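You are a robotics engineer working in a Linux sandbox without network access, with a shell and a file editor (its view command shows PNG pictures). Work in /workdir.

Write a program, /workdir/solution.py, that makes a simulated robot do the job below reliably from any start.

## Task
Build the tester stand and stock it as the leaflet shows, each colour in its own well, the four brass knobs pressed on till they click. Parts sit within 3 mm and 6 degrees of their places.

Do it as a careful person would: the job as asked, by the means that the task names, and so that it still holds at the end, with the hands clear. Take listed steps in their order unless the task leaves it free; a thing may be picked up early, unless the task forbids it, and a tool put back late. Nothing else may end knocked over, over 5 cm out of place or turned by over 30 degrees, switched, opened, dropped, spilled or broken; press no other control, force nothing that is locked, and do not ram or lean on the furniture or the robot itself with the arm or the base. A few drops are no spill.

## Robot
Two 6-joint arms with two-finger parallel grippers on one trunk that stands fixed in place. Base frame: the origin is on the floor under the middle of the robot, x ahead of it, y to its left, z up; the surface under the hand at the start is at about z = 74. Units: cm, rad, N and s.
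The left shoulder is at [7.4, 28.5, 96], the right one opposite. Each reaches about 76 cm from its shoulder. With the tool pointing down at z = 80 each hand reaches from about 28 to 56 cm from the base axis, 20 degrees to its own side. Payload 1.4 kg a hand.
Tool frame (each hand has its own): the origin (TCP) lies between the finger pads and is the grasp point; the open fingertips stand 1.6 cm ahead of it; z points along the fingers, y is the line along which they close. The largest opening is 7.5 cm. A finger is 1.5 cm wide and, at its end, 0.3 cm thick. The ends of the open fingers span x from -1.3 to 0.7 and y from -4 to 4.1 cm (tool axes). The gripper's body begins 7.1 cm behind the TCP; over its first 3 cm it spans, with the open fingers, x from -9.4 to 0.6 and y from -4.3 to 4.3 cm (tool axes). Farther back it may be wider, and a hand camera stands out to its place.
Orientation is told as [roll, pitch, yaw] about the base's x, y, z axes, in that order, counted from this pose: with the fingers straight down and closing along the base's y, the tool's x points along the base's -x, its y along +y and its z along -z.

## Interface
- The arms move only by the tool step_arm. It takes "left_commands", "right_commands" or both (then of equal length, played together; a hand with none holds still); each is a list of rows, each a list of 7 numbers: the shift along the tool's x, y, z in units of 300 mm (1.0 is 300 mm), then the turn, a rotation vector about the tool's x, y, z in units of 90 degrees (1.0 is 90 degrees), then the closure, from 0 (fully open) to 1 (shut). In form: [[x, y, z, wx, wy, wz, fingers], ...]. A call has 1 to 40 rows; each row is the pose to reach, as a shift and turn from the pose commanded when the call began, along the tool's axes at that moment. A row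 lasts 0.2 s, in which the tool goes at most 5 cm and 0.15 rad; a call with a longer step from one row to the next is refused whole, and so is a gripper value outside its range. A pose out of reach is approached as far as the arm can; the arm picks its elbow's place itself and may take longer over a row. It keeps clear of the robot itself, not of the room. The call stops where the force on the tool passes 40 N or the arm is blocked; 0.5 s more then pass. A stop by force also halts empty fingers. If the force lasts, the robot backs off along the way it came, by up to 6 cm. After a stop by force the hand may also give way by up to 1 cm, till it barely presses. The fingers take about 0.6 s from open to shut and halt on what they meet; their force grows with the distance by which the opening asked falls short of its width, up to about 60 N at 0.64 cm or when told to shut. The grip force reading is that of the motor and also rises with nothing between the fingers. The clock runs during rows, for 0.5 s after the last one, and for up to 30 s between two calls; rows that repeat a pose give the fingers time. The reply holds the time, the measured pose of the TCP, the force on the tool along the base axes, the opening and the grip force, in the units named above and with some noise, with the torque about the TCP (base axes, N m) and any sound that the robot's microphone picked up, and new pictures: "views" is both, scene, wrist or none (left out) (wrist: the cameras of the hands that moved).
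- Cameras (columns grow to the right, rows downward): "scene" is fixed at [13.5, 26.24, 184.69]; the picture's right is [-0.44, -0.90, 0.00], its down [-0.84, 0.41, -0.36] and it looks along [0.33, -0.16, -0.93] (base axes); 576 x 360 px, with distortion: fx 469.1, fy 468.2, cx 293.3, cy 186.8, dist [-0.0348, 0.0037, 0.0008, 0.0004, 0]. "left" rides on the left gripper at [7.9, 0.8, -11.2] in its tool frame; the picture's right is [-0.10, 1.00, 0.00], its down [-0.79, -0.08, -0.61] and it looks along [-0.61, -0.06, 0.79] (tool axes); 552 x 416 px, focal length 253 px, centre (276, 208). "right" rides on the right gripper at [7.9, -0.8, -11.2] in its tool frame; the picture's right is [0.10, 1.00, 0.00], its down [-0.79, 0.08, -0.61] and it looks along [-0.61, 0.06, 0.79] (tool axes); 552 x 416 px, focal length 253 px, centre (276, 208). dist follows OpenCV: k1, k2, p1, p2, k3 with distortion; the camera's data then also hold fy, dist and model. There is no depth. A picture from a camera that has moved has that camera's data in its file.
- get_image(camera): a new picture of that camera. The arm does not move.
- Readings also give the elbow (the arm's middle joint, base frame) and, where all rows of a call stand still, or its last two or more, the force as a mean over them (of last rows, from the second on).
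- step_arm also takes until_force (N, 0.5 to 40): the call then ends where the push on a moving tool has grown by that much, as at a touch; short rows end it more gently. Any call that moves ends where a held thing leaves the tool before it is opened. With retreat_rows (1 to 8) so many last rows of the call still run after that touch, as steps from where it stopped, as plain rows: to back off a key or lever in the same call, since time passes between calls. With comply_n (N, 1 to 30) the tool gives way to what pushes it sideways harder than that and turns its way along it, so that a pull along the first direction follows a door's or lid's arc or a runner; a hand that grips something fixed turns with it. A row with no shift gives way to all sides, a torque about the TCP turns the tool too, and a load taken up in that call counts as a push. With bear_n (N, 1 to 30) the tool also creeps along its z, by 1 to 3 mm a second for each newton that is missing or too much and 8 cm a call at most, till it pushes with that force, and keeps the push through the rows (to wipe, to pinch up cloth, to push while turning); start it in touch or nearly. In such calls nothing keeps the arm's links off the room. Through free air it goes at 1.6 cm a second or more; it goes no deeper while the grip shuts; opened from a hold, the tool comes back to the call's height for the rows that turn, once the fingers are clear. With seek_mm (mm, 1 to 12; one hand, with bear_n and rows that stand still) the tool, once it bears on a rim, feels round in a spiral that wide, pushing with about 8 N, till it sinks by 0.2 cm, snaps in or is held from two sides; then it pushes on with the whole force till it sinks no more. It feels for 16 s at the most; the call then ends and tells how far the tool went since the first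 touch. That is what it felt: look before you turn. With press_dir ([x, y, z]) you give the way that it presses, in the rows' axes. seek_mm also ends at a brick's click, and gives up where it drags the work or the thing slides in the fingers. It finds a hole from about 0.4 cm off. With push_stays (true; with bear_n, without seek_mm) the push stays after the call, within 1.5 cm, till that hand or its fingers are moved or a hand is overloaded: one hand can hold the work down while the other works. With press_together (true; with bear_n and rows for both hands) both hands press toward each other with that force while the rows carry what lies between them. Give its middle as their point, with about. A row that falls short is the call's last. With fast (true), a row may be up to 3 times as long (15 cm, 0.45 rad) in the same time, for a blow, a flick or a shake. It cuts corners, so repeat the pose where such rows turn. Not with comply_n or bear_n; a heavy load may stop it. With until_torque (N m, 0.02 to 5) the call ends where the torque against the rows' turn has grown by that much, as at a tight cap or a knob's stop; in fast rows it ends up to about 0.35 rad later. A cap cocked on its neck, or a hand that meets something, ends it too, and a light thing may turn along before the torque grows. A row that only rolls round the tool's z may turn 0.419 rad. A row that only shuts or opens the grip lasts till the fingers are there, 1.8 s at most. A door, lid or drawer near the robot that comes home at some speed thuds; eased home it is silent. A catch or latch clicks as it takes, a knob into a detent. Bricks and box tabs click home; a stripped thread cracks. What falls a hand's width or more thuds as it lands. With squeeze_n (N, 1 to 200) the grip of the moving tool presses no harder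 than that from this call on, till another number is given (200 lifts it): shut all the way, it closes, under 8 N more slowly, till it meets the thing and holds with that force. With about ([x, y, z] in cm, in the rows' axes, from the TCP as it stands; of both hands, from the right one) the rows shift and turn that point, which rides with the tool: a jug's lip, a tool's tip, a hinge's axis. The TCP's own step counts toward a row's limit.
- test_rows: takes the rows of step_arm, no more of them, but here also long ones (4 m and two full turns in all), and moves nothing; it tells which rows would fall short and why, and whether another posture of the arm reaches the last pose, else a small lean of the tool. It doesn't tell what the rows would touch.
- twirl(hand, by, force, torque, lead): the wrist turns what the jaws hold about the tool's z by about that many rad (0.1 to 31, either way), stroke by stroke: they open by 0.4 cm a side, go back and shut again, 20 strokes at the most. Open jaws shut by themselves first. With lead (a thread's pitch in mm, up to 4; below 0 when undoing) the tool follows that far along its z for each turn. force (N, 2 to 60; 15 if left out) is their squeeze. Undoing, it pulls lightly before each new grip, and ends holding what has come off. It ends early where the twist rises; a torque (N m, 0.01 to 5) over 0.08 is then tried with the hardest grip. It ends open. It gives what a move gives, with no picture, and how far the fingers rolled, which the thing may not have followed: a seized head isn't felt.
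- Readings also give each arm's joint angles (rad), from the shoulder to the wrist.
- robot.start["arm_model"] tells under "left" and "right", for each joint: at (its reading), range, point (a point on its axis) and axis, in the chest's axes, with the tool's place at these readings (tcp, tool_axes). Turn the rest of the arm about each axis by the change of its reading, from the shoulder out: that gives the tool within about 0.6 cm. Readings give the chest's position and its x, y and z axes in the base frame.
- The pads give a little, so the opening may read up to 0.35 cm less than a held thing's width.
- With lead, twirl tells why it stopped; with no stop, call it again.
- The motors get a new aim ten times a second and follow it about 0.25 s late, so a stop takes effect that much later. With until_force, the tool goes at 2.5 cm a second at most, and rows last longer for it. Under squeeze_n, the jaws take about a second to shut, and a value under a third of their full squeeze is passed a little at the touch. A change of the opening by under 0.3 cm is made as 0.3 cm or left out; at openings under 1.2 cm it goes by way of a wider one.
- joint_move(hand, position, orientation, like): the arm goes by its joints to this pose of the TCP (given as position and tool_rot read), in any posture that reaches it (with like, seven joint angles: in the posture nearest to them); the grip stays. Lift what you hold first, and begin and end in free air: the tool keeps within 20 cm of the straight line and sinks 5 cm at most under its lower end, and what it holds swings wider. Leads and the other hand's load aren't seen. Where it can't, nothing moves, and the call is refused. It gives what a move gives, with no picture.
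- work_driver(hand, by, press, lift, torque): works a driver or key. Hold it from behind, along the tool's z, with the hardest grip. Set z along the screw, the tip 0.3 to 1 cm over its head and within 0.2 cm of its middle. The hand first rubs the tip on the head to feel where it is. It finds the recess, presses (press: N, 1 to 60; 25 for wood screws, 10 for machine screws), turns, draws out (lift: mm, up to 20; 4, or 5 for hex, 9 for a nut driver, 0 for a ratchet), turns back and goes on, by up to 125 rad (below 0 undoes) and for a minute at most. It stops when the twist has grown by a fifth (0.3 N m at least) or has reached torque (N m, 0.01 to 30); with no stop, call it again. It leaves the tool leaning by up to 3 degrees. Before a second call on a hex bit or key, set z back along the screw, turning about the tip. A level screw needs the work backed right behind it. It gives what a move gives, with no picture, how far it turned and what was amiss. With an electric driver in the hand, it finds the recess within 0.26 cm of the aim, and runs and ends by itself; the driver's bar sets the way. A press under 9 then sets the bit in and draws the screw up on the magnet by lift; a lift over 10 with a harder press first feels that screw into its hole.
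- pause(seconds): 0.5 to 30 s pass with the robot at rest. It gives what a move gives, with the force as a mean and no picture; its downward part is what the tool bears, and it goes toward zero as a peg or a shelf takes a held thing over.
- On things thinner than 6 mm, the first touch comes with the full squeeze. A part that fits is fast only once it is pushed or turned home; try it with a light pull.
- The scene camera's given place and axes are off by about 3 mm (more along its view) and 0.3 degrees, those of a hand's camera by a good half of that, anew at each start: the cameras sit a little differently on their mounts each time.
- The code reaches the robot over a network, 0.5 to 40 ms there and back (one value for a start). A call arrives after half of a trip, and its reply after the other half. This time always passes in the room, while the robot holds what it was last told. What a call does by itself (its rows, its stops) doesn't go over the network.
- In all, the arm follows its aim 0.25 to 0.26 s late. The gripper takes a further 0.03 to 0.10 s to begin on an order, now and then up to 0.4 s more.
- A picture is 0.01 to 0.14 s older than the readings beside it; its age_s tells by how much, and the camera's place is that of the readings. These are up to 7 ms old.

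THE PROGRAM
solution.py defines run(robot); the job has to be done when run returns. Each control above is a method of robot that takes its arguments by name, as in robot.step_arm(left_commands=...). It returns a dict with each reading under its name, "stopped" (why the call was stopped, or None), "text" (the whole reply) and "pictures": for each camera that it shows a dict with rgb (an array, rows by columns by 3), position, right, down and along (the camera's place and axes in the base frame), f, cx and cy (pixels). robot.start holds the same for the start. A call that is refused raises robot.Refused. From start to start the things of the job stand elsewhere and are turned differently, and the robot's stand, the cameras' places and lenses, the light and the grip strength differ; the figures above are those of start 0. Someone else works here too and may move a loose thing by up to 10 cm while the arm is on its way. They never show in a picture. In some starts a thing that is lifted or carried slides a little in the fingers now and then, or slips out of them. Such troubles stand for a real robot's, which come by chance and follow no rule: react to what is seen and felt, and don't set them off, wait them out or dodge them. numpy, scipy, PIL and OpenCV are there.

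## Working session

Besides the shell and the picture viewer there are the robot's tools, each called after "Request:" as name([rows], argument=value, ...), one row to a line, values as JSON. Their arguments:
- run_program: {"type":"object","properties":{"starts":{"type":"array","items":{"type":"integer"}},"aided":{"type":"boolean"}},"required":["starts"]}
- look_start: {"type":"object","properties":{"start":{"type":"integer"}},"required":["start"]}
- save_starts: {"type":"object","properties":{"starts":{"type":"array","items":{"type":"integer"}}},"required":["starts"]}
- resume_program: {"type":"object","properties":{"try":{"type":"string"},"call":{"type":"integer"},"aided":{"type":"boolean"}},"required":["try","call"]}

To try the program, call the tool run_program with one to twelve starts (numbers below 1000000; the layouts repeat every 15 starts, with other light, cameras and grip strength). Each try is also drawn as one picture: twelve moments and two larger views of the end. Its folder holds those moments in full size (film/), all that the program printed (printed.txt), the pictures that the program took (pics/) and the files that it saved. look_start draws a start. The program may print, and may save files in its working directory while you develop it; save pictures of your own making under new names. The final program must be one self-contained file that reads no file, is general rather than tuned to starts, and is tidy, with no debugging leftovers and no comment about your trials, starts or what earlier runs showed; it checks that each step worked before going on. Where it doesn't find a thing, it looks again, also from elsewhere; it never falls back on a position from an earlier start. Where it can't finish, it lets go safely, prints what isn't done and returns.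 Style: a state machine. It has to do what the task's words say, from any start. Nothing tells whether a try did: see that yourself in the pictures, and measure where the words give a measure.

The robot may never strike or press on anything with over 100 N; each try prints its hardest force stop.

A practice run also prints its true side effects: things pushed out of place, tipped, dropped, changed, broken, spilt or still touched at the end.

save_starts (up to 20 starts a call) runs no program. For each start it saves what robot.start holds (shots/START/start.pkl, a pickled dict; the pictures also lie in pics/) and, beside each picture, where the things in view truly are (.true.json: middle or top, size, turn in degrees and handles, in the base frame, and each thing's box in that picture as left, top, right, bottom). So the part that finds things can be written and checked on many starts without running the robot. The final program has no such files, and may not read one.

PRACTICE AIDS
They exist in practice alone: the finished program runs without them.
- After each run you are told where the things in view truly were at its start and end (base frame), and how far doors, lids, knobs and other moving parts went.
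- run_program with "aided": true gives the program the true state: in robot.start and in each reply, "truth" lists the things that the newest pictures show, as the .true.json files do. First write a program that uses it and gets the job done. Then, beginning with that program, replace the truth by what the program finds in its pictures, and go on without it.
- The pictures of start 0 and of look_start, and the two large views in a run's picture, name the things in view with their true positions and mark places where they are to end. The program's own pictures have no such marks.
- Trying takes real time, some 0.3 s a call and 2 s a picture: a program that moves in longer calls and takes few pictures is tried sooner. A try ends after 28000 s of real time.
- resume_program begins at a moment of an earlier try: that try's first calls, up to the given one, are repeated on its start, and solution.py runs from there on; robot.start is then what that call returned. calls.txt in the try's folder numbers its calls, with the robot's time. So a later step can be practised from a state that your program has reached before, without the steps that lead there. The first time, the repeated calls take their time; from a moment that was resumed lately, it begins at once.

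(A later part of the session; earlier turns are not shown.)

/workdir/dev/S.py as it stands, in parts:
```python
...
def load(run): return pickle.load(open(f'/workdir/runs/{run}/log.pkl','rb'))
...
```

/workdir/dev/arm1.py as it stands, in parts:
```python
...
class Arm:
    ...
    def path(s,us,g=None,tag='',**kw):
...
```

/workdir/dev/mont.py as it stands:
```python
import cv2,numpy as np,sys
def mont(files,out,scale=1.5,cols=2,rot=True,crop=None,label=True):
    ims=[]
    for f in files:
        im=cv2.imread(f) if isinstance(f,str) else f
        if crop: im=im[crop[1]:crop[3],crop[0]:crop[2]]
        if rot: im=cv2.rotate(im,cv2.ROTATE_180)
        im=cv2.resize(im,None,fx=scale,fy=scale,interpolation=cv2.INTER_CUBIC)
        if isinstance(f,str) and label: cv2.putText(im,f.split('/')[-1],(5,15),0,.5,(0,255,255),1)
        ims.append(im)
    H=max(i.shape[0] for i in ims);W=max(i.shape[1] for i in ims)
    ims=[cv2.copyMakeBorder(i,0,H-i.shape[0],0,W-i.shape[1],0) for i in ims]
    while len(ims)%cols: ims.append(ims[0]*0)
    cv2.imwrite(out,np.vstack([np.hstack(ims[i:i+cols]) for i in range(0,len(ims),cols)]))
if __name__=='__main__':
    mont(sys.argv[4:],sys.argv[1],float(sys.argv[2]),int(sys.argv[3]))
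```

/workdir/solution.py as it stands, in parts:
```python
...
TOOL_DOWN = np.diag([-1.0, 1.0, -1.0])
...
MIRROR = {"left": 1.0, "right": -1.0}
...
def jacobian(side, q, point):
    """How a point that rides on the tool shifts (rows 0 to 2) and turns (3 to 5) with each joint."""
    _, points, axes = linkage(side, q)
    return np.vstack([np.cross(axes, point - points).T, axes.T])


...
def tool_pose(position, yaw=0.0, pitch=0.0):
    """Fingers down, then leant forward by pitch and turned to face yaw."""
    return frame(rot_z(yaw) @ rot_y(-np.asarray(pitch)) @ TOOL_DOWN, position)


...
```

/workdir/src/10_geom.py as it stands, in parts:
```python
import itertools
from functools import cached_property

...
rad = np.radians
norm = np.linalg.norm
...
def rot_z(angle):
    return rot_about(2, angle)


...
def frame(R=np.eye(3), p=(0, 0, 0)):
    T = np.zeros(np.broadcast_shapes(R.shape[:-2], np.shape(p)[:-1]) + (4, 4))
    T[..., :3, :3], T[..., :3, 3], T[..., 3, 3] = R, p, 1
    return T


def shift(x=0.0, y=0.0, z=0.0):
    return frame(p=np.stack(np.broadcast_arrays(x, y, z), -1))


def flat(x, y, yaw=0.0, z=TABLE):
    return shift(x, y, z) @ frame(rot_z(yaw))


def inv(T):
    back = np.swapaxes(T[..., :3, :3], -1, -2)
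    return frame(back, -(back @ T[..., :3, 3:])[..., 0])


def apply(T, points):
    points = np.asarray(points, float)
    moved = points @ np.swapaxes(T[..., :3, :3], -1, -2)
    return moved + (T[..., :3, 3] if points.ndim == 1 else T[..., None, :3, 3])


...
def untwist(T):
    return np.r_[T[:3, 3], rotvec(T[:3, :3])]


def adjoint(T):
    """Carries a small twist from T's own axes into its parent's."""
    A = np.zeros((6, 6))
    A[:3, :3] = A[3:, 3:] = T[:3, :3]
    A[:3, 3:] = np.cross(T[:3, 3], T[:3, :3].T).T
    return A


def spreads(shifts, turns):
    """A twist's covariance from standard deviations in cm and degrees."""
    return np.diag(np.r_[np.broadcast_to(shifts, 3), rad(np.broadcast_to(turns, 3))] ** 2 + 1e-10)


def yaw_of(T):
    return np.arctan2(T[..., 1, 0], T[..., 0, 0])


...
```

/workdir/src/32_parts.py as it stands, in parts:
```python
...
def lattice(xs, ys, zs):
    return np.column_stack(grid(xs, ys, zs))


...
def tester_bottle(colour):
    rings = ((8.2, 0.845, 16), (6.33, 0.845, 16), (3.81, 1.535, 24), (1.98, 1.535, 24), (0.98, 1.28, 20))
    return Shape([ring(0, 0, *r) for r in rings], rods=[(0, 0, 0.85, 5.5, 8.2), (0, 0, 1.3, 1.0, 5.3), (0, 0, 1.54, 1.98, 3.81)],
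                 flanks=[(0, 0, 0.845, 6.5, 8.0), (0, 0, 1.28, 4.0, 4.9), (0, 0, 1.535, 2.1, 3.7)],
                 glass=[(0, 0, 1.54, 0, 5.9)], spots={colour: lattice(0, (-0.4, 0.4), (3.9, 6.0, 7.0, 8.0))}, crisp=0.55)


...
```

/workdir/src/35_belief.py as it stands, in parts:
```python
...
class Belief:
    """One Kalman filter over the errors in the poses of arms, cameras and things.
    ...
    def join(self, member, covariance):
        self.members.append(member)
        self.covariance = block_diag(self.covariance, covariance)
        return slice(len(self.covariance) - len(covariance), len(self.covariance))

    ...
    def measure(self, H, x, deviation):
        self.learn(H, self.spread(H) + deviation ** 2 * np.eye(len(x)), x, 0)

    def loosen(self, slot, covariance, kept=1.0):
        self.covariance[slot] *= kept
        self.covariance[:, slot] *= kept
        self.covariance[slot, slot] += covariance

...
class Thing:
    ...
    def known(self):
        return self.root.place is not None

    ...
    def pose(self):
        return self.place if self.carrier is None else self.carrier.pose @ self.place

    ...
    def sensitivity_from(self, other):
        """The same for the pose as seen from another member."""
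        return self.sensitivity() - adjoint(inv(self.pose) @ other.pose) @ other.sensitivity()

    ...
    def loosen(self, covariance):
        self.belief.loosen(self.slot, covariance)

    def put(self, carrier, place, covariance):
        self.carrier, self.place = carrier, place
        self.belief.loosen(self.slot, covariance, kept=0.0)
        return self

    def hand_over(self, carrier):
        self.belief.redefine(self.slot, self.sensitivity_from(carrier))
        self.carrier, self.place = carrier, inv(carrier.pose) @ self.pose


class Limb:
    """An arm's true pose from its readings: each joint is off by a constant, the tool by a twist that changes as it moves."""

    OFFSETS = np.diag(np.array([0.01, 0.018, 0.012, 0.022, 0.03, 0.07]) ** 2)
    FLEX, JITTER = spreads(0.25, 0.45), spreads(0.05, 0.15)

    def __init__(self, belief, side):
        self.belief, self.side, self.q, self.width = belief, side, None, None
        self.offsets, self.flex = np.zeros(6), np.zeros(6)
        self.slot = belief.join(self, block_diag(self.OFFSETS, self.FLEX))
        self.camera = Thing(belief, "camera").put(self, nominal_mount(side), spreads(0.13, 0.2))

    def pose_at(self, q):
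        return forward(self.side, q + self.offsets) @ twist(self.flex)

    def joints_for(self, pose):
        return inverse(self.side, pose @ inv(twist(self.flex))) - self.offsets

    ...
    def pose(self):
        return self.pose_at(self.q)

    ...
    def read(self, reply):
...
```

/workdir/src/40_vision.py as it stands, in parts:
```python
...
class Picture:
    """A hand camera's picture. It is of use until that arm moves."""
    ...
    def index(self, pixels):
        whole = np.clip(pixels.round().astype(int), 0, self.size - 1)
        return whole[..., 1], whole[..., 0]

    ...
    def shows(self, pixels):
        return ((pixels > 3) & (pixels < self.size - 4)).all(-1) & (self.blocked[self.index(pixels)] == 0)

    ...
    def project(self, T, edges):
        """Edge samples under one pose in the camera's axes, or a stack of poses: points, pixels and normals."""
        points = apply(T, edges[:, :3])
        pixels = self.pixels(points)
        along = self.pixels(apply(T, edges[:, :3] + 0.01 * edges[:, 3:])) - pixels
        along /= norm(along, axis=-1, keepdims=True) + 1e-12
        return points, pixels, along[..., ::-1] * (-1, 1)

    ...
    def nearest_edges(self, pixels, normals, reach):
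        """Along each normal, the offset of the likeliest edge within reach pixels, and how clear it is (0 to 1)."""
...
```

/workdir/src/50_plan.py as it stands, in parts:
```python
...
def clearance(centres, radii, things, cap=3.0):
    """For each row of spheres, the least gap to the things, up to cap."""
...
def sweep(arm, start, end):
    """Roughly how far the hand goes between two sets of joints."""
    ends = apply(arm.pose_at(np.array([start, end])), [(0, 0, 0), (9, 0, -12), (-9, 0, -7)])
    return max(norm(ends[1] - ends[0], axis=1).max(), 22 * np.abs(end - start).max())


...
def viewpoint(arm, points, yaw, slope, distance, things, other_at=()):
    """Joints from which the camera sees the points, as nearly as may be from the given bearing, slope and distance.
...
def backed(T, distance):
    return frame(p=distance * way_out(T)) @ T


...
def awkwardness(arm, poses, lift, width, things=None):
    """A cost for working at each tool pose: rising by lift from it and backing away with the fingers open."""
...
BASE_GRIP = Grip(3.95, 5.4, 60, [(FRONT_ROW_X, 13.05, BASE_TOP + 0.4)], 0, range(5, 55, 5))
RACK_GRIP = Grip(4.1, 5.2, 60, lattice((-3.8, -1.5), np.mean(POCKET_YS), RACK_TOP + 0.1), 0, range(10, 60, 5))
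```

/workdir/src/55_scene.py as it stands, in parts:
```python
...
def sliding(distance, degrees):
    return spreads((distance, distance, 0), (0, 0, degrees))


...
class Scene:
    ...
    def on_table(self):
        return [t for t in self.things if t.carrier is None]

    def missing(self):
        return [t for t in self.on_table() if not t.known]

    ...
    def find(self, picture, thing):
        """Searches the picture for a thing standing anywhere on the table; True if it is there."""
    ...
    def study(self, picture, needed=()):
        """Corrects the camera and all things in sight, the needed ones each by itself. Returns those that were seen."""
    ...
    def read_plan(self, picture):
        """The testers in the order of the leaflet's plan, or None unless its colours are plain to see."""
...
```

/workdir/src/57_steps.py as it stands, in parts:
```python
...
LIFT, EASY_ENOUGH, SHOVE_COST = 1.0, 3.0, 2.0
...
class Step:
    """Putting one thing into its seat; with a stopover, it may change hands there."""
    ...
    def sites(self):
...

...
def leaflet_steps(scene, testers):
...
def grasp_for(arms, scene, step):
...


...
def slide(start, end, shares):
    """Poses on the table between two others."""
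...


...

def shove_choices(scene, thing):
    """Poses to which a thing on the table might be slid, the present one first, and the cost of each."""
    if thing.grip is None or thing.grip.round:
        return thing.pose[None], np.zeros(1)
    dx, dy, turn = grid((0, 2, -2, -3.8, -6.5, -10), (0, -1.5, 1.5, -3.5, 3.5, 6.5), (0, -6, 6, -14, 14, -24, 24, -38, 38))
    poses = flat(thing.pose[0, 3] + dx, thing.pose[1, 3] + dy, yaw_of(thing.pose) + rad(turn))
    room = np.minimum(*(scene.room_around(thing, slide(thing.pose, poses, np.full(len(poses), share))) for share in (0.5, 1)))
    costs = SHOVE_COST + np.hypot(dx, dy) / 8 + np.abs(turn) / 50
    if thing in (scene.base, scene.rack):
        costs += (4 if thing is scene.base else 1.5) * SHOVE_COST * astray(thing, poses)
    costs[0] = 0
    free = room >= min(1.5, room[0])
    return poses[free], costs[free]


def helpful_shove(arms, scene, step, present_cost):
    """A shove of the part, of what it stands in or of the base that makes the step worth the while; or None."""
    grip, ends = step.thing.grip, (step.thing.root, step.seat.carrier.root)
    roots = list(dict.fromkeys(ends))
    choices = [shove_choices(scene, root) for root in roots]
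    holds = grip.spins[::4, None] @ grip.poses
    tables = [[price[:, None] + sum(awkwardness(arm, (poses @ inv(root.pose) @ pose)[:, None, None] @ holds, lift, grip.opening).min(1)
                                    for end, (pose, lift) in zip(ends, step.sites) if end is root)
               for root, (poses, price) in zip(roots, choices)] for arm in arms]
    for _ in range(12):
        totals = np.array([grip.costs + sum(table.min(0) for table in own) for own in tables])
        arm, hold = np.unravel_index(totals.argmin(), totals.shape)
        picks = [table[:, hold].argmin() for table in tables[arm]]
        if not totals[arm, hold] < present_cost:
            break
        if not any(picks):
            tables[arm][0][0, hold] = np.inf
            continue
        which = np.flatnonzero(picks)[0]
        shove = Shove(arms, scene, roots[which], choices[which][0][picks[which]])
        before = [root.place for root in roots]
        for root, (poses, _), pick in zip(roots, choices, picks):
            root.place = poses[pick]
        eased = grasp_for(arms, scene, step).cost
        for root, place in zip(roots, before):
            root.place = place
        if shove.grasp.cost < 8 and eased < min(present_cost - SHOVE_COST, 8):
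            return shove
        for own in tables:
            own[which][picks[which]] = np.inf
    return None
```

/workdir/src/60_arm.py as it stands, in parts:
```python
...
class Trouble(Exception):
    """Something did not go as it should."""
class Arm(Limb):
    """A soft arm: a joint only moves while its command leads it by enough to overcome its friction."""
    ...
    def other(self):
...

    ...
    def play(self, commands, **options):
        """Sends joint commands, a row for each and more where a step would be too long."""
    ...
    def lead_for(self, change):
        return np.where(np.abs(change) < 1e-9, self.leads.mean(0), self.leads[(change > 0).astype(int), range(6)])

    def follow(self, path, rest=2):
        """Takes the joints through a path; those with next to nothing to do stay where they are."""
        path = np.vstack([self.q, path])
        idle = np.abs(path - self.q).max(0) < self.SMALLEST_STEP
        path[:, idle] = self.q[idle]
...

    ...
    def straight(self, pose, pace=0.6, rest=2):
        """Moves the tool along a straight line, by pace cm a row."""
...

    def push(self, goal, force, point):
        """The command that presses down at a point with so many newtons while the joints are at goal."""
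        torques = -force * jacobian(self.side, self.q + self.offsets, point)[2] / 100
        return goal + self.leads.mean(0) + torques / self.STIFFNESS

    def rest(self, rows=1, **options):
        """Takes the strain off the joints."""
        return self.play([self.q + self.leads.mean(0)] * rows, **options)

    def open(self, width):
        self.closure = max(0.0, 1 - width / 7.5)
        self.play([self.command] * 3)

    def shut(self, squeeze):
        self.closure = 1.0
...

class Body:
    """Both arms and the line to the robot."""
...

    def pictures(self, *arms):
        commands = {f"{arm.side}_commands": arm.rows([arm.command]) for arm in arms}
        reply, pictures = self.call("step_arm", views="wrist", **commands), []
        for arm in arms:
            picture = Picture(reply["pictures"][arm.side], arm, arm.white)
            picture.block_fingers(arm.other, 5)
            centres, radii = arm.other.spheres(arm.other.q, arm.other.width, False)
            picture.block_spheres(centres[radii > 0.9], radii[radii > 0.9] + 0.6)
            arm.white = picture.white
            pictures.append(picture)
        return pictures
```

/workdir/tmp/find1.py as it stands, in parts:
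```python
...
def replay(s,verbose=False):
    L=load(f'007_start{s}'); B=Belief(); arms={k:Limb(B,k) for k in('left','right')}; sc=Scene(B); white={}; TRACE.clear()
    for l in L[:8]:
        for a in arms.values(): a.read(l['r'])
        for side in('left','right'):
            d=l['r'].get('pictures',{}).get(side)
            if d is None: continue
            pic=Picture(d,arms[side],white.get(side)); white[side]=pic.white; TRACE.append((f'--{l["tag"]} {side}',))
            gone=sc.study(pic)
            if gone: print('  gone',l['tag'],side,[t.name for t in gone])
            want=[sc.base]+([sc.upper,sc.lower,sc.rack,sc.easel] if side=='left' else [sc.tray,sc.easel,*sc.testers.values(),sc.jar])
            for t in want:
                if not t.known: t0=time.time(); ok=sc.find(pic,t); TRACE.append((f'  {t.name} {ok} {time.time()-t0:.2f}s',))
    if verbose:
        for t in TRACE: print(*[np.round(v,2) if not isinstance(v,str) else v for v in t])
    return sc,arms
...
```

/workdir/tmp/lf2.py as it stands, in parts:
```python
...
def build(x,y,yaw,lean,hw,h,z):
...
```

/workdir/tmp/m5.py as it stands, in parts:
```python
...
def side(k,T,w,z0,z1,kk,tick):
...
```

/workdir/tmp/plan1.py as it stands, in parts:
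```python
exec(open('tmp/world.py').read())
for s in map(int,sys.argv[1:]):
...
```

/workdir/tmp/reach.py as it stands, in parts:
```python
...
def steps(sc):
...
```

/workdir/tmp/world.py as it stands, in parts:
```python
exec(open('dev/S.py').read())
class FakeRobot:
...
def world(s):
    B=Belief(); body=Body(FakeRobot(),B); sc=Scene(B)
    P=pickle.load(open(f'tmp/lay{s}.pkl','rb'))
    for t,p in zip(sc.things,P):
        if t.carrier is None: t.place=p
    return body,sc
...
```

```bash
cd /workdir && cat > tmp/plan2.py <<'EOF'
src=''.join(open(f).read() for f in sorted(__import__('glob').glob('/workdir/src/57*.py')))
exec(open('tmp/world.py').read())
exec(src.replace("        if shove.grasp.cost < 8 and","        print('  try',round(totals[arm,hold],1),shove.thing.name,shove.pose[:2,3]-shove.thing.pose[:2,3],round(np.degrees(yaw_of(shove.pose)-yaw_of(shove.thing.pose))),'grasp',round(shove.grasp.cost,1),'eased',round(eased,1))\n        if shove.grasp.cost < 8 and"))
for s in map(int,sys.argv[1:]):
    body,sc=world(s); arms=body.arms
    for t in sc.on_table(): t.home=t.pose
    S=leaflet_steps(sc,list(sc.testers.values()))
    for st in S[:8]: st.thing.carrier,st.thing.place,st.thing.seat=st.seat.carrier,st.seat.place,st.seat
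    st=S[8]; print(s); helpful_shove(arms,sc,st,np.inf)
    P=sc.rack.pose@RACK_GRIP.poses; L=arms[0]; things=sc.known(without=[sc.rack])
    print(awkwardness(L,P,.4,5.2).reshape(2,-1)); print(awkwardness(L,P,.4,5.2,things).reshape(2,-1))
    q=L.joints_for(P)
    for t in things:
        c=L.clearance(q,[t],5.2,cap=1.2); c0=L.clearance(q,[],5.2,cap=1.2)
        if (c<c0).any(): print(t.name,c[:10])
    print('table',c0[:10])
EOF
python3 tmp/plan2.py 4 6
```

```text
4
  try 4.5 rack [0. 0.] 14 grasp inf eased 2.3
  try 4.6 rack [0. 0.] 24 grasp inf eased 2.1
  try 4.7 rack [ 0.  -1.5] 14 grasp inf eased 2.2
  try 4.7 rack [ 0.  -1.5] 24 grasp inf eased 2.1
  try 4.8 rack [-2.  0.] 14 grasp inf eased 2.2
  try 4.8 rack [0.  1.5] 24 grasp inf eased 2.1
  try 4.8 rack [2. 0.] 24 grasp inf eased 2.1
  try 4.8 rack [-2.  -1.5] 14 grasp inf eased 2.2
  try 4.8 rack [-2.  0.] 24 grasp inf eased 2.1
  try 4.9 rack [ 2.  -1.5] 24 grasp inf eased 2.1
  try 4.9 rack [-2.   1.5] 14 grasp inf eased 2.3
  try 4.9 rack [-2.  -1.5] 24 grasp inf eased 2.1
[[ inf  inf  inf  inf  inf  inf  inf 0.09 0.11 0.13]
 [ inf  inf  inf  inf  inf  inf  inf  inf 0.1  0.12]]
[[ inf  inf  inf  inf  inf  inf  inf  inf 2.99  inf]
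 [ inf  inf  inf  inf  inf  inf  inf  inf 0.31 5.17]]
base [ 1.2   1.2   1.2   1.2   1.2   1.2   1.13  0.92  0.04 -0.33]
slotted shelf [ 1.2   1.2   1.2   1.2   1.2   0.99  1.13  1.14  1.04 -0.33]
table [ 1.2   1.2   1.2   1.2   1.2   1.2   1.13  1.14  1.04 -0.33]
6
  try 4.1 rack [0. 0.] 24 grasp inf eased 1.6
  try 4.3 rack [ 0.  -1.5] 24 grasp inf eased 1.6
  try 4.3 rack [0.  1.5] 24 grasp inf eased 1.7
  try 4.4 rack [-2.  -1.5] 14 grasp inf eased 1.8
  try 4.4 rack [2. 0.] 24 grasp inf eased 1.6
  try 4.4 rack [-2.  0.] 24 grasp inf eased 1.6
  try 4.4 rack [ 2.  -1.5] 24 grasp inf eased 1.6
  try 4.4 rack [-2.  -1.5] 24 grasp inf eased 1.6
  try 4.4 rack [2.  1.5] 24 grasp inf eased 1.7
  try 4.5 rack [-2.   1.5] 24 grasp inf eased 1.7
  try 4.5 rack [-2.  -3.5] 14 grasp inf eased 1.7
  try 4.5 rack [ 0.  -3.5] 24 grasp inf eased 1.6
[[ inf 0.01 0.01 0.01 0.01 0.02 0.02 0.02 0.03 0.03]
 [ inf  inf 0.01 0.01 0.01 0.01 0.02 0.02 0.03 0.03]]
[[ inf 0.38 0.85 0.34 0.01 0.02 0.02 0.02 0.03 5.08]
 [ inf  inf 0.85 0.38 0.58 0.81 0.02 0.02 0.03 5.08]]
name board [ 0.95  0.6   0.5   0.61  0.9   0.98  1.13  1.14  1.04 -0.33]
table [ 1.2   1.19  1.17  1.15  1.14  1.13  1.13  1.14  1.04 -0.33]
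```

```bash
cd /workdir && python3 - <<'EOF'
p='/workdir/src/57_steps.py'; s=open(p).read()
s=s.replace("def shove_choices(scene, thing):","def shove_choices(arms, scene, thing):").replace("shove_choices(scene, root)","shove_choices(arms, scene, root)")
s=s.replace('''    costs[0] = 0
    free = room >= min(1.5, room[0])
''','''    holds, others = thing.grip.poses, scene.known(without=[thing])
    costs += np.min([awkwardness(arm, thing.pose @ holds, 0.4, thing.grip.opening, others)
                     + awkwardness(arm, poses[:, None] @ holds, 0.4, thing.grip.opening) for arm in arms], (0, 2))
    costs[0] = 0
    free = (room >= min(1.5, room[0])) & np.isfinite(costs)
''')
a=s.index("        before = [root.place for root in roots]"); b=s.index("        for own in tables:\n            own[which]")
s=s[:a]+'''        if shove.grasp.cost < 6 and cost_with([poses[pick] for (poses, _), pick in zip(choices, picks)]) < min(present_cost - SHOVE_COST, 8):
            return shove
'''+s[b:]
s=s.replace('''    grip, ends = step.thing.grip,''','''    def cost_with(places):
        before = [root.place for root in roots]
        for root, place in zip(roots, places):
            root.place = place
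        cost = grasp_for(arms, scene, step).cost
        for root, place in zip(roots, before):
            root.place = place
        return cost

    grip, ends = step.thing.grip,''').replace("for _ in range(12):","for _ in range(60):")
s=s.replace("np.abs(turn) / 50","np.abs(turn) / (20 if thing is scene.base else 50)")
open(p,'w').write(s)
p='/workdir/src/50_plan.py'; s=open(p).read()
s=s.replace("lattice((-3.8, -1.5), np.mean(POCKET_YS), RACK_TOP + 0.1), 0, range(10, 60, 5))","lattice((-4.0, -2.0), np.mean(POCKET_YS) - 0.0, RACK_TOP + 0.1), 0, range(10, 58, 3))").replace(" - 0.0, RACK",", RACK")
open(p,'w').write(s)
EOF
python3 tmp/plan1.py 0 1 2 3 4 5 6 7 8 9 10 11
```

```text
0 siL0.8@45 siL2.2@50 plL0.6@20 [inf:base -4,2,6 l0 1s] slL1.3@25 [inf:rack 0,0,24 l4 1s] naL1.6@50 4.4s
1 siL0.2@30 siR0.4@30 siL0.9@35 plL1.3@45 [inf:base -2,2,14 r0 1s] slL1.3@45 [inf:rack 0,0,38 l0 0s] naL1.8@55 3.9s
2 siL1.0@40 siL0.9@35 [6:plai 0,0,24 l0 1s] plL0.5@10 slL1.3@25 [inf:rack -2,-2,14 l1 1s] naL1.4@45 3.9s
3 siL0.9@40 siR0.6@40 siL2.3@50 plR0.6@35 [inf:base -4,2,6 l0 1s] slL1.2@40 [inf:rack -4,2,6 l2 1s] naL2.0@55 4.2s
4 siL1.9@65 siR0.5@40 siL2.3@50 plL1.5@25 slL3.3@45 [inf:rack -2,4,14 l3 1s] naL2.3@60 3.7s
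5 siL1.3@55 siR0.8@40 siL2.3@50 plR0.5@30 [6:base -4,0,6 l0 1s] slL1.2@40 [inf:rack -4,2,0 l5 1s] naL2.0@55 4.4s
6 siL1.1@50 siL0.9@35 plL0.5@10 slL0.9@30 [inf:rack -4,0,14 l0 1s] naL1.8@50 4.4s
7 siL0.7@35 siL2.1@50 plL2.1@10 [inf:slot 0,0,24 l0 1s] slL1.5@40 [inf:rack -2,0,38 l3 1s] naL4.0@65 5.0s
8 siL0.7@35 siR0.2@25 siL2.3@50 plR0.8@40 slL2.3@45 [inf:rack 0,0,14 l1 0s] naL2.3@60 3.5s
9 siL1.3@50 siL2.2@50 plR1.3@45 slL1.3@40 [inf:rack 0,0,24 l1 1s] naL2.5@60 3.9s
10 siL1.3@50 siL2.2@50 plL0.5@25 [inf:base -4,2,24 l0 1s] slL0.8@20 [inf:rack -4,-2,24 l1 0s] naL2.2@60 4.1s
11 siL0.6@35 siR0.6@40 siL2.2@50 plR0.3@25 [inf:base -4,2,6 l0 1s] slL1.5@45 [inf:rack -2,0,14 l6 1s] naL2.4@60 4.3s
```

```bash
cd /workdir && python3 - <<'EOF'
p='/workdir/src/60_arm.py'; s=open(p).read()
s=s.replace('''        return np.where(np.abs(change) < 1e-9, self.leads.mean(0), self.leads[(change > 0).astype(int), range(6)])
''','''        return np.where(np.abs(change) < 1e-9, self.leads.mean(0), self.leads[(change > 0).astype(int), range(6)])

    def lever(self, point):
        """How far a point on the tool sinks for a radian of the shoulder."""
        return -jacobian(self.side, self.q + self.offsets, point)[2, 1]
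''')
a=s.index("    def push(self"); b=s.index("    def rest(self")
s=s[:a]+'''    def nearest(self, rider, goal, leeway, free):
        """The joints that bring a frame riding on the tool nearest to the goal when only the free ones move, and the miss in leeways."""
        q = self.q.copy()
        for _ in range(3):
            T = self.pose_at(q) @ rider
            miss = untwist(inv(T) @ goal) / leeway
            J = block_diag(T[:3, :3].T, T[:3, :3].T) @ jacobian(self.side, q + self.offsets, T[:3, 3]) / leeway[:, None]
            q[free] += np.linalg.pinv(J[:, free]) @ miss
        return q, norm(miss)

    def miss(self, rider, goal, leeway, hover):
        """How far the rider is off the goal; from a hover, how far it would be once the shoulder alone had lowered it."""
        height = (self.pose @ rider - goal)[2, 3]
        if hover and not 0.4 * hover < height < 2 * hover:
            return np.inf
        return self.nearest(rider, goal, leeway, [1] if hover else [])[1]

    def aim(self, rider, goal, leeway, hover=0.0):
        """Trims away the miss, with the wrist if that will do, since the large joints move by jerks."""
        lever = self.lever(goal[:3, 3])
        for _ in range(4):
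            if self.miss(rider, goal, leeway, hover) < 1:
                break
            for free in ([3, 4, 5], [0, 3, 4, 5], [0, 1, 3, 4, 5], [0, 1, 2, 3, 4, 5]):
                q, miss = self.nearest(rider, goal, leeway, sorted({*free, 1}) if hover else free)
                if miss < 0.8:
                    break
            if hover:
                q[1] -= hover / lever
                if abs(q[1] - self.q[1]) * lever < 0.5 * hover:
                    q[1] = self.q[1]
            self.trim(q)

    def bear(self, goal, force, point, rows=2):
        """Heads for the goal, and presses down at a point on the tool with so many newtons once there."""
        change = np.where(np.abs(goal - self.q) < self.SMALLEST_STEP, 0, goal - self.q)
        torques = -force * jacobian(self.side, self.q + self.offsets, point)[2] / 100
        command = goal + self.lead_for(change) + torques / self.STIFFNESS
        self.play([(self.command + command) / 2] + [command] * (rows - 1))

    def sink(self, landing, rider, depth, force):
        """Lowers the shoulder to the landing, then goes straight down for as long as that gains depth. Returns the depth."""
        top = self.pose_at(landing)
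        point = (top @ rider)[:3, 3]
        self.follow([(self.q + landing) / 2, landing + np.eye(6)[1] * 0.2 / self.lever(point)], rest=0)
        before, gone = -np.inf, ((top - self.pose) @ rider)[2, 3]
        while gone - before > 0.06 and gone < depth + 0.3:
            self.bear(self.joints_for(shift(z=-gone - 0.45) @ top), force, point)
            before, gone = gone, ((top - self.pose) @ rider)[2, 3]
        return gone

    def drag(self, poses):
        """Takes the tool through poses against friction, adding to each joint's lead what it falls short."""
        extra, most = np.zeros(6), np.array([7, 7, 5, 3, 3, 1.5]) / self.STIFFNESS
        for goal in self.joints_for(poses):
            command = goal + self.lead_for(goal - self.q) + extra
            self.play([(self.command + command) / 2, command, command])
            extra = np.clip(extra + 0.6 * (goal - self.q), -most, most)

'''+s[b:]
s=s.replace('''    def open(self, width):
        self.closure = max(0.0, 1 - width / 7.5)
        self.play([self.command] * 3)
''','''    def set_opening(self, width):
        """The opening that the fingers are to take with the next rows."""
        self.closure = max(0.0, 1 - width / 7.5)
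''')
open(p,'w').write(s)
p='/workdir/src/10_geom.py'; s=open(p).read()
s=s.replace("import itertools\n","from enum import Enum, auto\n")
open(p,'w').write(s)
EOF
cat > src/90_job.py <<'EOF'


# ---------------------------------------------------------------- the job

VIEWS = [(29, 30, 101, 0, 12), (42, 30, 98, 0, 28), (34, 10, 98, -15, 20), (30, 42, 100, 25, 25), (24, 14, 102, -40, 8)]
GRASP_LEEWAY = np.r_[0.15, 0.07, 0.12, rad([1.5, 3.0, 1.5])]
HOVER, MOST_MISHAPS = 0.6, 5


class State(Enum):
    SURVEY = auto()
    READ_LEAFLET = auto()
    PLAN = auto()
    SHOVE = auto()
    PICK = auto()
    CARRY = auto()
    ALIGN = auto()
    INSERT = auto()
    PRESS = auto()
    RELEASE = auto()
    RECOVER = auto()
    FINISH = auto()
    DONE = auto()


def view_joints(arm, view):
    x, y, z, yaw, pitch = view
    return arm.joints_for(tool_pose((x, MIRROR[arm.side] * y, z), MIRROR[arm.side] * rad(yaw), rad(pitch)))


def seat_leeway(thing):
    """How exactly a thing has to be lined up with its seat, as a twist about the middle of its underside."""
    x, y, _ = thing.shape.high
    return np.r_[0.05, 0.05, 0.02, np.minimum([0.12 / y, 0.12 / x], rad(1.5)), rad(10) if thing.grip.round else min(0.05 / max(x, y), rad(2))]


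class Job:
    """A state machine: each state is the method of the same name, which returns the next state."""

    def __init__(self, robot):
        self.belief = Belief()
        self.body, self.scene = Body(robot, self.belief), Scene(self.belief)
        self.arms, self.state = self.body.arms, State.SURVEY
        self.steps = self.step = self.grasp = self.shoving = self.spin = self.trouble = None

    def run(self):
        while self.state is not State.DONE:
            try:
                self.state = getattr(self, self.state.name.lower())()
            except Trouble as trouble:
                self.trouble = trouble
                self.state = State.RECOVER

    # ---- helpers

    @property
    def arm(self):
        return self.grasp.arm

    def look(self, arms, *needed):
        pictures = self.body.pictures(*arms)
        seen = [thing for picture in pictures for thing in self.scene.study(picture, needed)]
        for thing in needed:
            if thing not in seen:
                raise Trouble(f"the {thing.name} isn't to be seen")
        return pictures

    def travel(self, arm, goal):
        if arm.clearance(goal[None], [], other_at=[arm.other.q])[0] < 1.5 < arm.clearance(goal[None], [])[0]:
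            arm.other.travel(view_joints(arm.other, VIEWS[0]), self.scene.known())
        arm.travel(goal, self.scene.known())

    def entry(self):
        """The held thing's pose as it is about to go into its seat."""
        return shift(z=self.step.seat.depth) @ self.step.seat.pose @ self.spin

    def post_watcher(self):
        """Puts the idle hand where its camera sees the seat from another side than the working one."""
        step, watcher = self.step, self.arm.other
        source, hold = (pose @ hold for (pose, _), hold in zip(step.sites, self.grasp.holds))
        x, y, _ = step.thing.shape.high
        points = apply(step.seat.pose, lattice((-x, x), (-y, y), step.seat.depth + 0.3))
        bearing = yaw_of(hold @ TOOL_DOWN)
        bearing = max(bearing + rad(80), -0.3) if watcher.side == "right" else min(bearing - rad(80), 0.3)
        if abs(bearing) > rad(100):
            bearing = 0.0
        planned = self.arm.joints_for(np.array([source, backed(hold, 6), hold]))
        goal = viewpoint(watcher, points, bearing, 35, 22, self.scene.known(), planned)
        watcher.set_opening(7.5)
        self.travel(watcher, view_joints(watcher, VIEWS[0]) if goal is None else goal)

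    def take_hold(self):
        arm, thing, hold = self.arm, self.grasp.thing, self.grasp.holds[0]
        planned = thing.pose
        arm.set_opening(thing.grip.opening)
        self.travel(arm, arm.joints_for(backed(planned @ hold, STAND_OFF)))
        self.look([arm], thing)
        if norm((thing.pose - planned)[:3, 3]) > 2.0:
            raise Trouble(f"the {thing.name} has been moved")
        arm.straight(thing.pose @ hold, pace=0.9)
        for _ in range(2):
            arm.aim(frame(p=PINCH), thing.pose @ hold @ frame(p=PINCH), GRASP_LEEWAY)
            self.look([arm], thing)
            if arm.miss(frame(p=PINCH), thing.pose @ hold @ frame(p=PINCH), GRASP_LEEWAY, 0) < 2:
                break
        arm.shut(thing.grip.squeeze)
        if not thing.grip.size - 0.55 < arm.width < thing.grip.size + 0.3:
            raise Trouble(f"the fingers didn't close on the {thing.name}")

    def let_go(self, arm, opening):
        arm.rest()
        arm.set_opening(opening)
        arm.rest(3)
        arm.straight(backed(arm.pose, STAND_OFF), pace=0.9)

    # ---- states

    def survey(self):
        for view in VIEWS:
            arms = [arm for arm in self.arms if arm.clearance(view_joints(arm, view)[None], self.scene.known())[0] > 2.5]
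            for arm in arms:
                self.travel(arm, view_joints(arm, view))
            for picture in self.look(arms):
                for thing in self.scene.missing():
                    self.scene.find(picture, thing)
            if not self.scene.missing() and view is not VIEWS[0]:
                return State.READ_LEAFLET if self.steps is None else State.PLAN
        raise Trouble("can't find the " + ", ".join(thing.name for thing in self.scene.missing()))

    def read_leaflet(self):
        leaflet = self.scene.leaflet
        for arm, distance in zip(self.arms[::-1] * 2, (22, 28, 30, 35)):
            dots = apply(leaflet.pose @ shift(-0.2), PLAN_DOTS)
            goal = viewpoint(arm, dots, yaw_of(self.scene.easel.pose), 25, distance, self.scene.known())
            if goal is not None:
                self.travel(arm, goal)
                testers = self.scene.read_plan(*self.look([arm]))
                if testers:
                    self.steps = leaflet_steps(self.scene, testers)
                    return State.PLAN
        raise Trouble("can't read the leaflet")

    def plan(self):
        if not self.steps:
            return State.FINISH
        step = self.step = self.steps[0]
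        self.grasp = grasp_for(self.arms, self.scene, step)
        if self.grasp.cost > EASY_ENOUGH:
            if step.stopover:
                self.steps.insert(0, Step(step.thing, step.stopover))
                step.stopover = None
                return State.PLAN
            self.shoving = helpful_shove(self.arms, self.scene, step, self.grasp.cost)
            if self.shoving:
                return State.SHOVE
        if not np.isfinite(self.grasp.cost):
            raise Trouble(f"the {step.thing.name} is out of reach")
        return State.PICK

    def shove(self):
        self.grasp, thing = self.shoving.grasp, self.shoving.thing
        self.take_hold()
        arm, start = self.arm, thing.pose
        hold = inv(start) @ arm.pose
        length = sweep(arm, arm.q, arm.joints_for(self.shoving.pose @ hold))
        shares = np.r_[np.linspace(0, 1, int(length / 1.5) + 3)[1:], 1, 1]
        arm.drag(slide(start, self.shoving.pose, shares) @ hold)
        moved = arm.pose @ inv(hold)
        thing.put(None, flat(*moved[:2, 3], yaw_of(moved)), sliding(0.6, 3))
        self.let_go(arm, thing.grip.opening)
        self.look([arm], thing)
        return State.PLAN

    def pick(self):
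        self.post_watcher()
        self.take_hold()
        arm, thing = self.arm, self.step.thing
        lift = self.step.sites[0][1]
        thing.pinched_by(arm, self.grasp.holds[0])
        arm.load = thing
        arm.straight(shift(z=lift) @ arm.pose, pace=0.35, rest=1)
        self.look([arm], thing)
        return State.CARRY

    def carry(self):
        arm, thing, seat = self.arm, self.step.thing, self.step.seat
        holds = seat.pose @ thing.grip.spins @ inv(thing.place)
        costs = awkwardness(arm, holds, seat.depth + LIFT, thing.grip.opening, self.scene.known())
        self.spin = thing.grip.spins[costs.argmin()]
        self.travel(arm, arm.joints_for(backed(self.entry() @ inv(thing.place), 4.0)))
        self.look(self.arms, thing, *seat.guides)
        arm.straight(shift(z=HOVER) @ self.entry() @ inv(thing.place), pace=0.8)
        return State.ALIGN

    def align(self):
        arm, thing = self.arm, self.step.thing
        leeway = seat_leeway(thing)
        for good_enough in (1.3, 1.5, 1.8, 2.1, 2.5, 3.0):
            arm.aim(thing.place, self.entry(), leeway, HOVER)
            self.look(self.arms, thing, *self.step.seat.guides)
            if arm.miss(thing.place, self.entry(), leeway, HOVER) < good_enough:
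                return State.INSERT
        raise Trouble(f"can't line up the {thing.name}")

    def insert(self):
        arm, thing, seat = self.arm, self.step.thing, self.step.seat
        landing, _ = arm.nearest(thing.place, self.entry(), seat_leeway(thing), [1])
        depth = arm.sink(landing, thing.place, seat.depth, 2.0)
        if depth < 0.45 * seat.depth:
            raise Trouble(f"the {thing.name} didn't go in")
        return State.PRESS if self.step.clicks else State.RELEASE

    def press(self):
        arm, thing = self.arm, self.step.thing
        clicks, goal = self.body.clicks, arm.joints_for(shift(z=-0.2) @ arm.pose)
        for force in range(6, 34, 4):
            arm.bear(goal, force, thing.pose[:3, 3], rows=3)
            if self.body.clicks > clicks:
                arm.bear(goal, force / 3, thing.pose[:3, 3])
                return State.RELEASE
        raise Trouble("the knob didn't click")

    def release(self):
        arm, step, thing = self.arm, self.step, self.step.thing
        thing.hand_over(step.seat.carrier)
        arm.load, thing.seat = None, step.seat
        thing.loosen(spreads(0.1, 1.0))
        self.let_go(arm, thing.grip.opening)
        self.look(self.arms, thing, *step.seat.guides)
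        distance, degrees = step.error()
        if distance > 0.6 or degrees > 5:
            raise Trouble(f"the {thing.name} isn't seated")
        self.steps.pop(0)
        return State.PLAN

    def recover(self):
        print("Not done:", self.trouble)
        return State.DONE

    def finish(self):
        for arm in self.arms:
            self.travel(arm, view_joints(arm, VIEWS[0]))
        return State.DONE


def run(robot):
    Job(robot).run()
EOF
python3 - <<'EOF'
p='/workdir/src/35_belief.py'; s=open(p).read()
s=s.replace('''        self.carrier, self.place = carrier, inv(carrier.pose) @ self.pose
''','''        self.carrier, self.place = carrier, inv(carrier.pose) @ self.pose

    def pinched_by(self, arm, hold):
        """Hands the thing to an arm whose fingers have centred it and squared it up; hold is the tool's pose as meant."""
        self.hand_over(arm)
        to_own = adjoint(inv(self.place) @ frame(p=PINCH))
        self.loosen(to_own @ spreads((0.06, 0.3, 0.06), (2, 0.6, 2)) @ to_own.T)
        if self.grip.round:
            points = [(0, 0, apply(hold, PINCH)[2] + z) for z in (-1, 1)]
        else:
            points = apply(hold, PINCH + np.array([(-1, 0, -1), (1, 0, -1), (0, 0, 1)]))
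        across = self.place[1, :3]
        H = np.c_[np.tile(across, (len(points), 1)), np.cross(points, across)] @ self.sensitivity_from(arm)
        self.belief.measure(H, -apply(self.place, points)[:, 1], 0.015)
''')
open(p,'w').write(s)
EOF
cat > dev/hooks.py <<'EOF'


# ======================= development hooks (never in the final program)
import pickle, io, os, sys, time, base64, zlib, traceback
np.set_printoptions(precision=2, suppress=True, linewidth=200)
DEV = dict(calls=0, t=0.0, job=None, fits=[], truth=None, n=0, rec=[])
LOGF = None
def log(*a):
    global LOGF
    if LOGF is None: LOGF = open('log.txt', 'w')
    print(*a, file=LOGF, flush=True)
def mr(q): return np.round(np.asarray(q) * 1000).astype(int)
def tw(x): return np.r_[x[:3] * 10, np.degrees(x[3:])].round(1)
_call = Body.call
def call(self, control, **kw):
    DEV['calls'] += 1
    q0 = {a.side: a.q for a in self.arms}
    r = _call(self, control, **kw)
    DEV['t'] = r['time_s']
    if r.get('pictures'): DEV['truth'] = r.get('truth'); DEV['raw'] = r['pictures']
    who = sys._getframe(1).f_code.co_name
    if who == 'play':
        f = sys._getframe(2)
        who = f.f_code.co_name
        if who in ('follow', 'bear', 'rest'): who = f.f_back.f_code.co_name + '.' + who
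    extra = [l for l in r['text'].split('\n') if 'sound' in l or 'click' in l or 'thud' in l or 'reach' in l or 'short' in l]
    for a in self.arms:
        rows = kw.get(a.side + '_commands')
        if rows is not None and who != 'pictures' or kw.get('hand') == a.side:
            log(f"  c{DEV['calls']} {r['time_s']:.1f} {a.side[0]} {who} n{len(rows or [])} dq{mr(a.q - q0[a.side])} p{a.pose[:3, 3]} w{a.width} F{r[a.side + '_contact_force']}", r['stopped'] or '', *extra)
    DEV['rec'].append(dict(n=DEV['calls'], who=who, kw=kw, r={k: v for k, v in r.items() if k not in ('pictures',)}, q={a.side: a.q for a in self.arms}, cmd={a.side: a.command for a in self.arms}))
    return r
Body.call = call
_trim = Arm.trim
def trim(self, goal):
    want = goal - self.q; _trim(self, goal); log(f"     trim want{mr(want)} left{mr(goal - self.q)}")
Arm.trim = trim
_miss = Arm.miss
def miss(self, rider, goal, leeway, hover):
    m = _miss(self, rider, goal, leeway, hover)
    if sys._getframe(1).f_code.co_name != 'aim':
        q = self.nearest(rider, goal, leeway, [1] if hover else [])[0]
        log(f"     miss {m:.1f} {tw(untwist(inv(self.pose_at(q) @ rider) @ goal))} h{(self.pose @ rider - goal)[2, 3]:.2f}")
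    return m
Arm.miss = miss
_sink = Arm.sink
def sink(self, *a):
    d = _sink(self, *a); log(f"     sunk {d:.2f} of {a[2]}"); return d
Arm.sink = sink
_run = Fit.run
def frun(self):
    _run(self); DEV['fits'].append(self); self.ok = False; self.who = sys._getframe(1).f_code.co_name; return self
Fit.run = frun
_accept = Fit.accept
def accept(self, *a):
    self.ok = True; _accept(self, *a)
Fit.accept = accept
def flush_fits(needed=()):
    pics = {}
    for f in DEV['fits']: pics.setdefault(id(f.picture), []).append(f)
    for fs in pics.values():
        pic = fs[0].picture; side = pic.camera.carrier.side; k = 2
        log(f"   pic c{pic.number} {side[0]}:", '; '.join(f"{'' if f.ok else '!'}{'?' * (f.who == 'find')}{f.thing.name[:7]} {f.share:.2f}/{f.count}/{f.surprise:.1f}" + (f" {tw(f.x)}" if f.thing in needed else '') for f in fs if f.ok or f.who != 'find'))
        if SAVE_PICS:
            im = cv2.resize(cv2.cvtColor(np.clip(pic.colour * pic.white, 0, 255).astype(np.uint8), cv2.COLOR_RGB2BGR), None, fx=k, fy=k, interpolation=cv2.INTER_CUBIC)
            for f in {f.thing: f for f in fs if f.ok or f.who != 'find'}.values():
                if not len(f.edges): continue
                P, px, n = pic.project(f.relative, f.edges); s = pic.shows(px) & (P[:, 2] > 1)
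                if not s.any(): continue
                o, c = pic.nearest_edges(px[s], n[s], 1.5)
                for q, oo, cc in zip(px[s], o, c):
                    cv2.circle(im, tuple(((q + .5) * k - .5).round().astype(int).tolist()), 1, ((0, 255, 0) if f.ok else (255, 255, 0)) if abs(oo) < .8 and cc > .1 else (0, 0, 255), -1)
            cv2.imwrite(f"o{pic.number:04d}{side[0]}{'' if not os.path.exists(f'o{pic.number:04d}{side[0]}.jpg') else 'b'}.jpg", im, [cv2.IMWRITE_JPEG_QUALITY, 88])
    DEV['fits'] = []
_pictures = Body.pictures
def pictures(self, *arms):
    flush_fits()
    P = _pictures(self, *arms)
    for p in P: p.number = DEV['calls']
    if SAVE_PICS: pickle.dump((dumps(DEV['job']), {k: {a: b for a, b in v.items() if a != 'rgb'} for k, v in DEV['raw'].items()}, DEV['truth']), open(f"b{DEV['calls']:04d}.pkl", 'wb'))
    return P
Body.pictures = pictures
def true_offset(thing, base):
    T = DEV['truth'] or []
    def tp(t):
        m = [u for u in T if u['name'].endswith(t.name)]
        return min(m, key=lambda u: norm(t.pose[:2, 3] - u['centre'][:2])) if m else None
    a, b = tp(thing), tp(base)
    if a and b:
        B = flat(*b['centre'][:2], rad(b['yaw'] + 90)); B = B if abs(yaw_of(B)) < 1.6 else B @ frame(rot_z(np.pi))
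        mid = apply(inv(base.pose) @ thing.pose, (thing.shape.low + thing.shape.high) / 2)
        return f"true {apply(inv(B), np.array(a['centre']))} z{a['foot_top_z']} yaw{a['yaw'] - b['yaw']:.0f} est {mid} yaw{np.degrees(yaw_of(inv(base.pose) @ thing.pose)):.1f}"
_look = Job.look
def look(self, arms, *needed):
    try: return _look(self, arms, *needed)
    finally:
        flush_fits(needed)
        if needed and DEV['truth']:
            s = true_offset(needed[0], self.scene.base)
            if s: log('     ', s)
Job.look = look
_error = Step.error
def error(self):
    e = _error(self); log(f"     error {self.thing.name} {tw(untwist(inv(self.seat.pose) @ self.thing.pose))} {np.round(e, 2)}"); return e
Step.error = error
def constants():
    return {k: v for k, v in globals().items() if isinstance(v, (Shape, Grip))}
def dumps(job):
    names = {id(v): k for k, v in constants().items()}
    names.update({id(t.shape): 'tester:' + c for c, t in job.scene.testers.items()}); names[id(job.body.robot)] = 'robot'
    class P(pickle.Pickler):
        def persistent_id(s, o):
            if isinstance(o, type) and globals().get(o.__name__) is o and o.__module__ == Job.__module__: return 'class:' + o.__name__
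            return 'state:' + o.name if isinstance(o, State) else names.get(id(o))
    f = io.BytesIO(); P(f, 2).dump(job); return zlib.compress(f.getvalue())
def loads(data, robot):
    class U(pickle.Unpickler):
        def persistent_load(s, k):
            kind, _, name = k.partition(':')
            return robot if k == 'robot' else tester_bottle(name) if kind == 'tester' else globals()[name] if kind == 'class' else State[name] if kind == 'state' else globals()[k]
    return U(io.BytesIO(zlib.decompress(data))).load()
class Stop(BaseException): pass
def wrap_state(name):
    inner = getattr(Job, name)
    def state(self):
        what = self.steps[0].thing.name if self.steps else ''
        left = len(self.steps) if self.steps is not None else 99
        log(f"== c{DEV['calls']} t{DEV['t']:.0f} {name.upper()} {what} ({left})" + (f" TROUBLE {self.trouble}" if name == 'recover' else ''))
        open(f"s{DEV['calls']:04d}_{name}.pkl", 'wb').write(dumps(self))
        if name == 'plan' and left <= STOP_AT: raise Stop
        t0 = time.process_time()
        try: nxt = inner(self)
        finally: flush_fits()
        if name == 'plan' and nxt in (State.PICK, State.SHOVE):
            g = self.grasp if nxt is State.PICK else self.shoving.grasp
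            log(f"     {g.arm.side} cost {g.cost:.1f} pinch {apply(g.holds[0], PINCH)} pitch {np.degrees(np.arccos(-g.holds[0][2, 2])):.0f} cpu {time.process_time() - t0:.1f}",
                '' if nxt is State.PICK else f"shove {g.thing.name} {tw(untwist(inv(g.thing.pose) @ self.shoving.pose))}")
        if name == 'shove': log(f"     shove left {tw(untwist(inv(self.shoving.thing.pose) @ self.shoving.pose))}")
        if name == 'read_leaflet': log('    ', [s.thing.name for s in self.steps if 'tester' in s.thing.name])
        return nxt
    setattr(Job, name, state)
for _s in State:
    if _s is not State.DONE: wrap_state(_s.name.lower())
def run(robot):
    if SNAPSHOT:
        job = loads(base64.b64decode(SNAPSHOT), robot); job.body.read(robot.start); DEV['calls'] = FIRST_CALL; DEV['t'] = robot.start['time_s']
    else: job = Job(robot)
    DEV['job'] = job
    try:
        PREPARE(job)
        job.run()
    except Stop: print('stopped for development')
    except Exception: log(traceback.format_exc()); print(traceback.format_exc()[-600:])
    log(f"== end c{DEV['calls']} t{DEV['t']:.0f}")
    pickle.dump(DEV['rec'], open('rec.pkl', 'wb'))
def PREPARE(job): pass
SNAPSHOT, FIRST_CALL, STOP_AT, SAVE_PICS = None, 0, -1, True
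EOF
cat > dev/build.py <<'EOF'
# build.py [final] [stop=N] [from=RUN:CALL] [extra=file] [nopics]
import sys,glob,base64,os
os.chdir('/workdir'); A=dict((a.split('=')+[1])[:2] for a in sys.argv[1:])
s=''.join(open(f).read() for f in sorted(glob.glob('src/*.py')))
if 'final' not in A:
    s+=open('dev/hooks.py').read()
    if 'stop' in A: s+=f"STOP_AT = {A['stop']}\n"
    if 'nopics' in A: s+="SAVE_PICS = False\n"
    if 'from' in A:
        run,c=A['from'].split(':'); f=max(glob.glob(f'runs/{run}/s{int(c):04d}_*.pkl'),key=lambda f:('_plan' in f,os.path.getmtime(f))); print(f)
        s+=f"SNAPSHOT, FIRST_CALL = {base64.b64encode(open(f,'rb').read())!r}, {c}\n"
    if 'extra' in A: s+=open(A['extra']).read()
open('solution.py','w').write(s); compile(s,'solution.py','exec'); print(len(s.split('\n')),'lines')
EOF
cat > tmp/dry.py <<'EOF'
# runs the survey + leaflet on recorded pictures to look for false finds
exec(open('dev/S.py').read())
import json
def replay(s):
    L=load(f'007_start{s}'); B=Belief(); arms={k:Limb(B,k) for k in('left','right')}; sc=Scene(B); white={}; P=pickle.load(open(f'tmp/lay{s}.pkl','rb')); out=[]
    for l in L[:8]:
        for a in arms.values(): a.read(l['r'])
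        for side in('left','right'):
            d=l['r'].get('pictures',{}).get(side)
            if d is None: continue
            pic=Picture(d,arms[side],white.get(side)); white[side]=pic.white
            sc.study(pic)
            for t in sc.missing(): sc.find(pic,t)
            if l['tag']=='leaflet':
                r=sc.read_plan(pic); out.append(r and ''.join(t.name[:2] for t in r))
        out.append(len(sc.missing()))
    print(s,out,[(t.name,t.pose[:2,3]) for t,p in zip(sc.things,P) if t.known and norm(t.pose[:2,3]-p[:2,3])>1.5],flush=True)
for s in map(int,sys.argv[1:]): t0=time.time(); replay(s); print(round(time.time()-t0))
EOF
(python3 tmp/dry.py 0 1 2 3 4 5 > tmp/a.txt &  python3 tmp/dry.py 6 7 8 9 10 11 > tmp/b.txt; wait); cat tmp/a.txt tmp/b.txt | paste - -
```

```text
0 [13, 13, 0, 0, 0, 0, 'grorblpipure', 0, 0] []	10
1 [13, 13, 0, 0, 0, 0, None, 0, 0] [('easel', array([ 69.48, -19.89])), ('leaflet', array([ 69.48, -19.89]))]	8
2 [13, 13, 1, 1, 1, 1, None, 1, 1] []	9
3 [13, 13, 0, 0, 0, 0, 'grorblpipure', 0, 0] []	8
4 [13, 13, 0, 0, 0, 0, 'grorblpipure', 0, 0] []	8
5 [13, 13, 0, 0, 0, 0, None, 0, 0] []	8
6 [13, 13, 0, 0, 0, 0, None, 0, 0] []	9
7 [13, 13, 0, 0, 0, 0, None, 0, 0] []	8
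8 [13, 13, 1, 0, 0, 0, 'grorblpipure', 0, 0] []	9
9 [13, 13, 0, 0, 0, 0, None, 0, 0] []	8
10 [13, 13, 0, 0, 0, 0, 'grorblpipure', 0, 0] []	8
11 [13, 13, 0, 0, 0, 0, None, 0, 0] []	8
```

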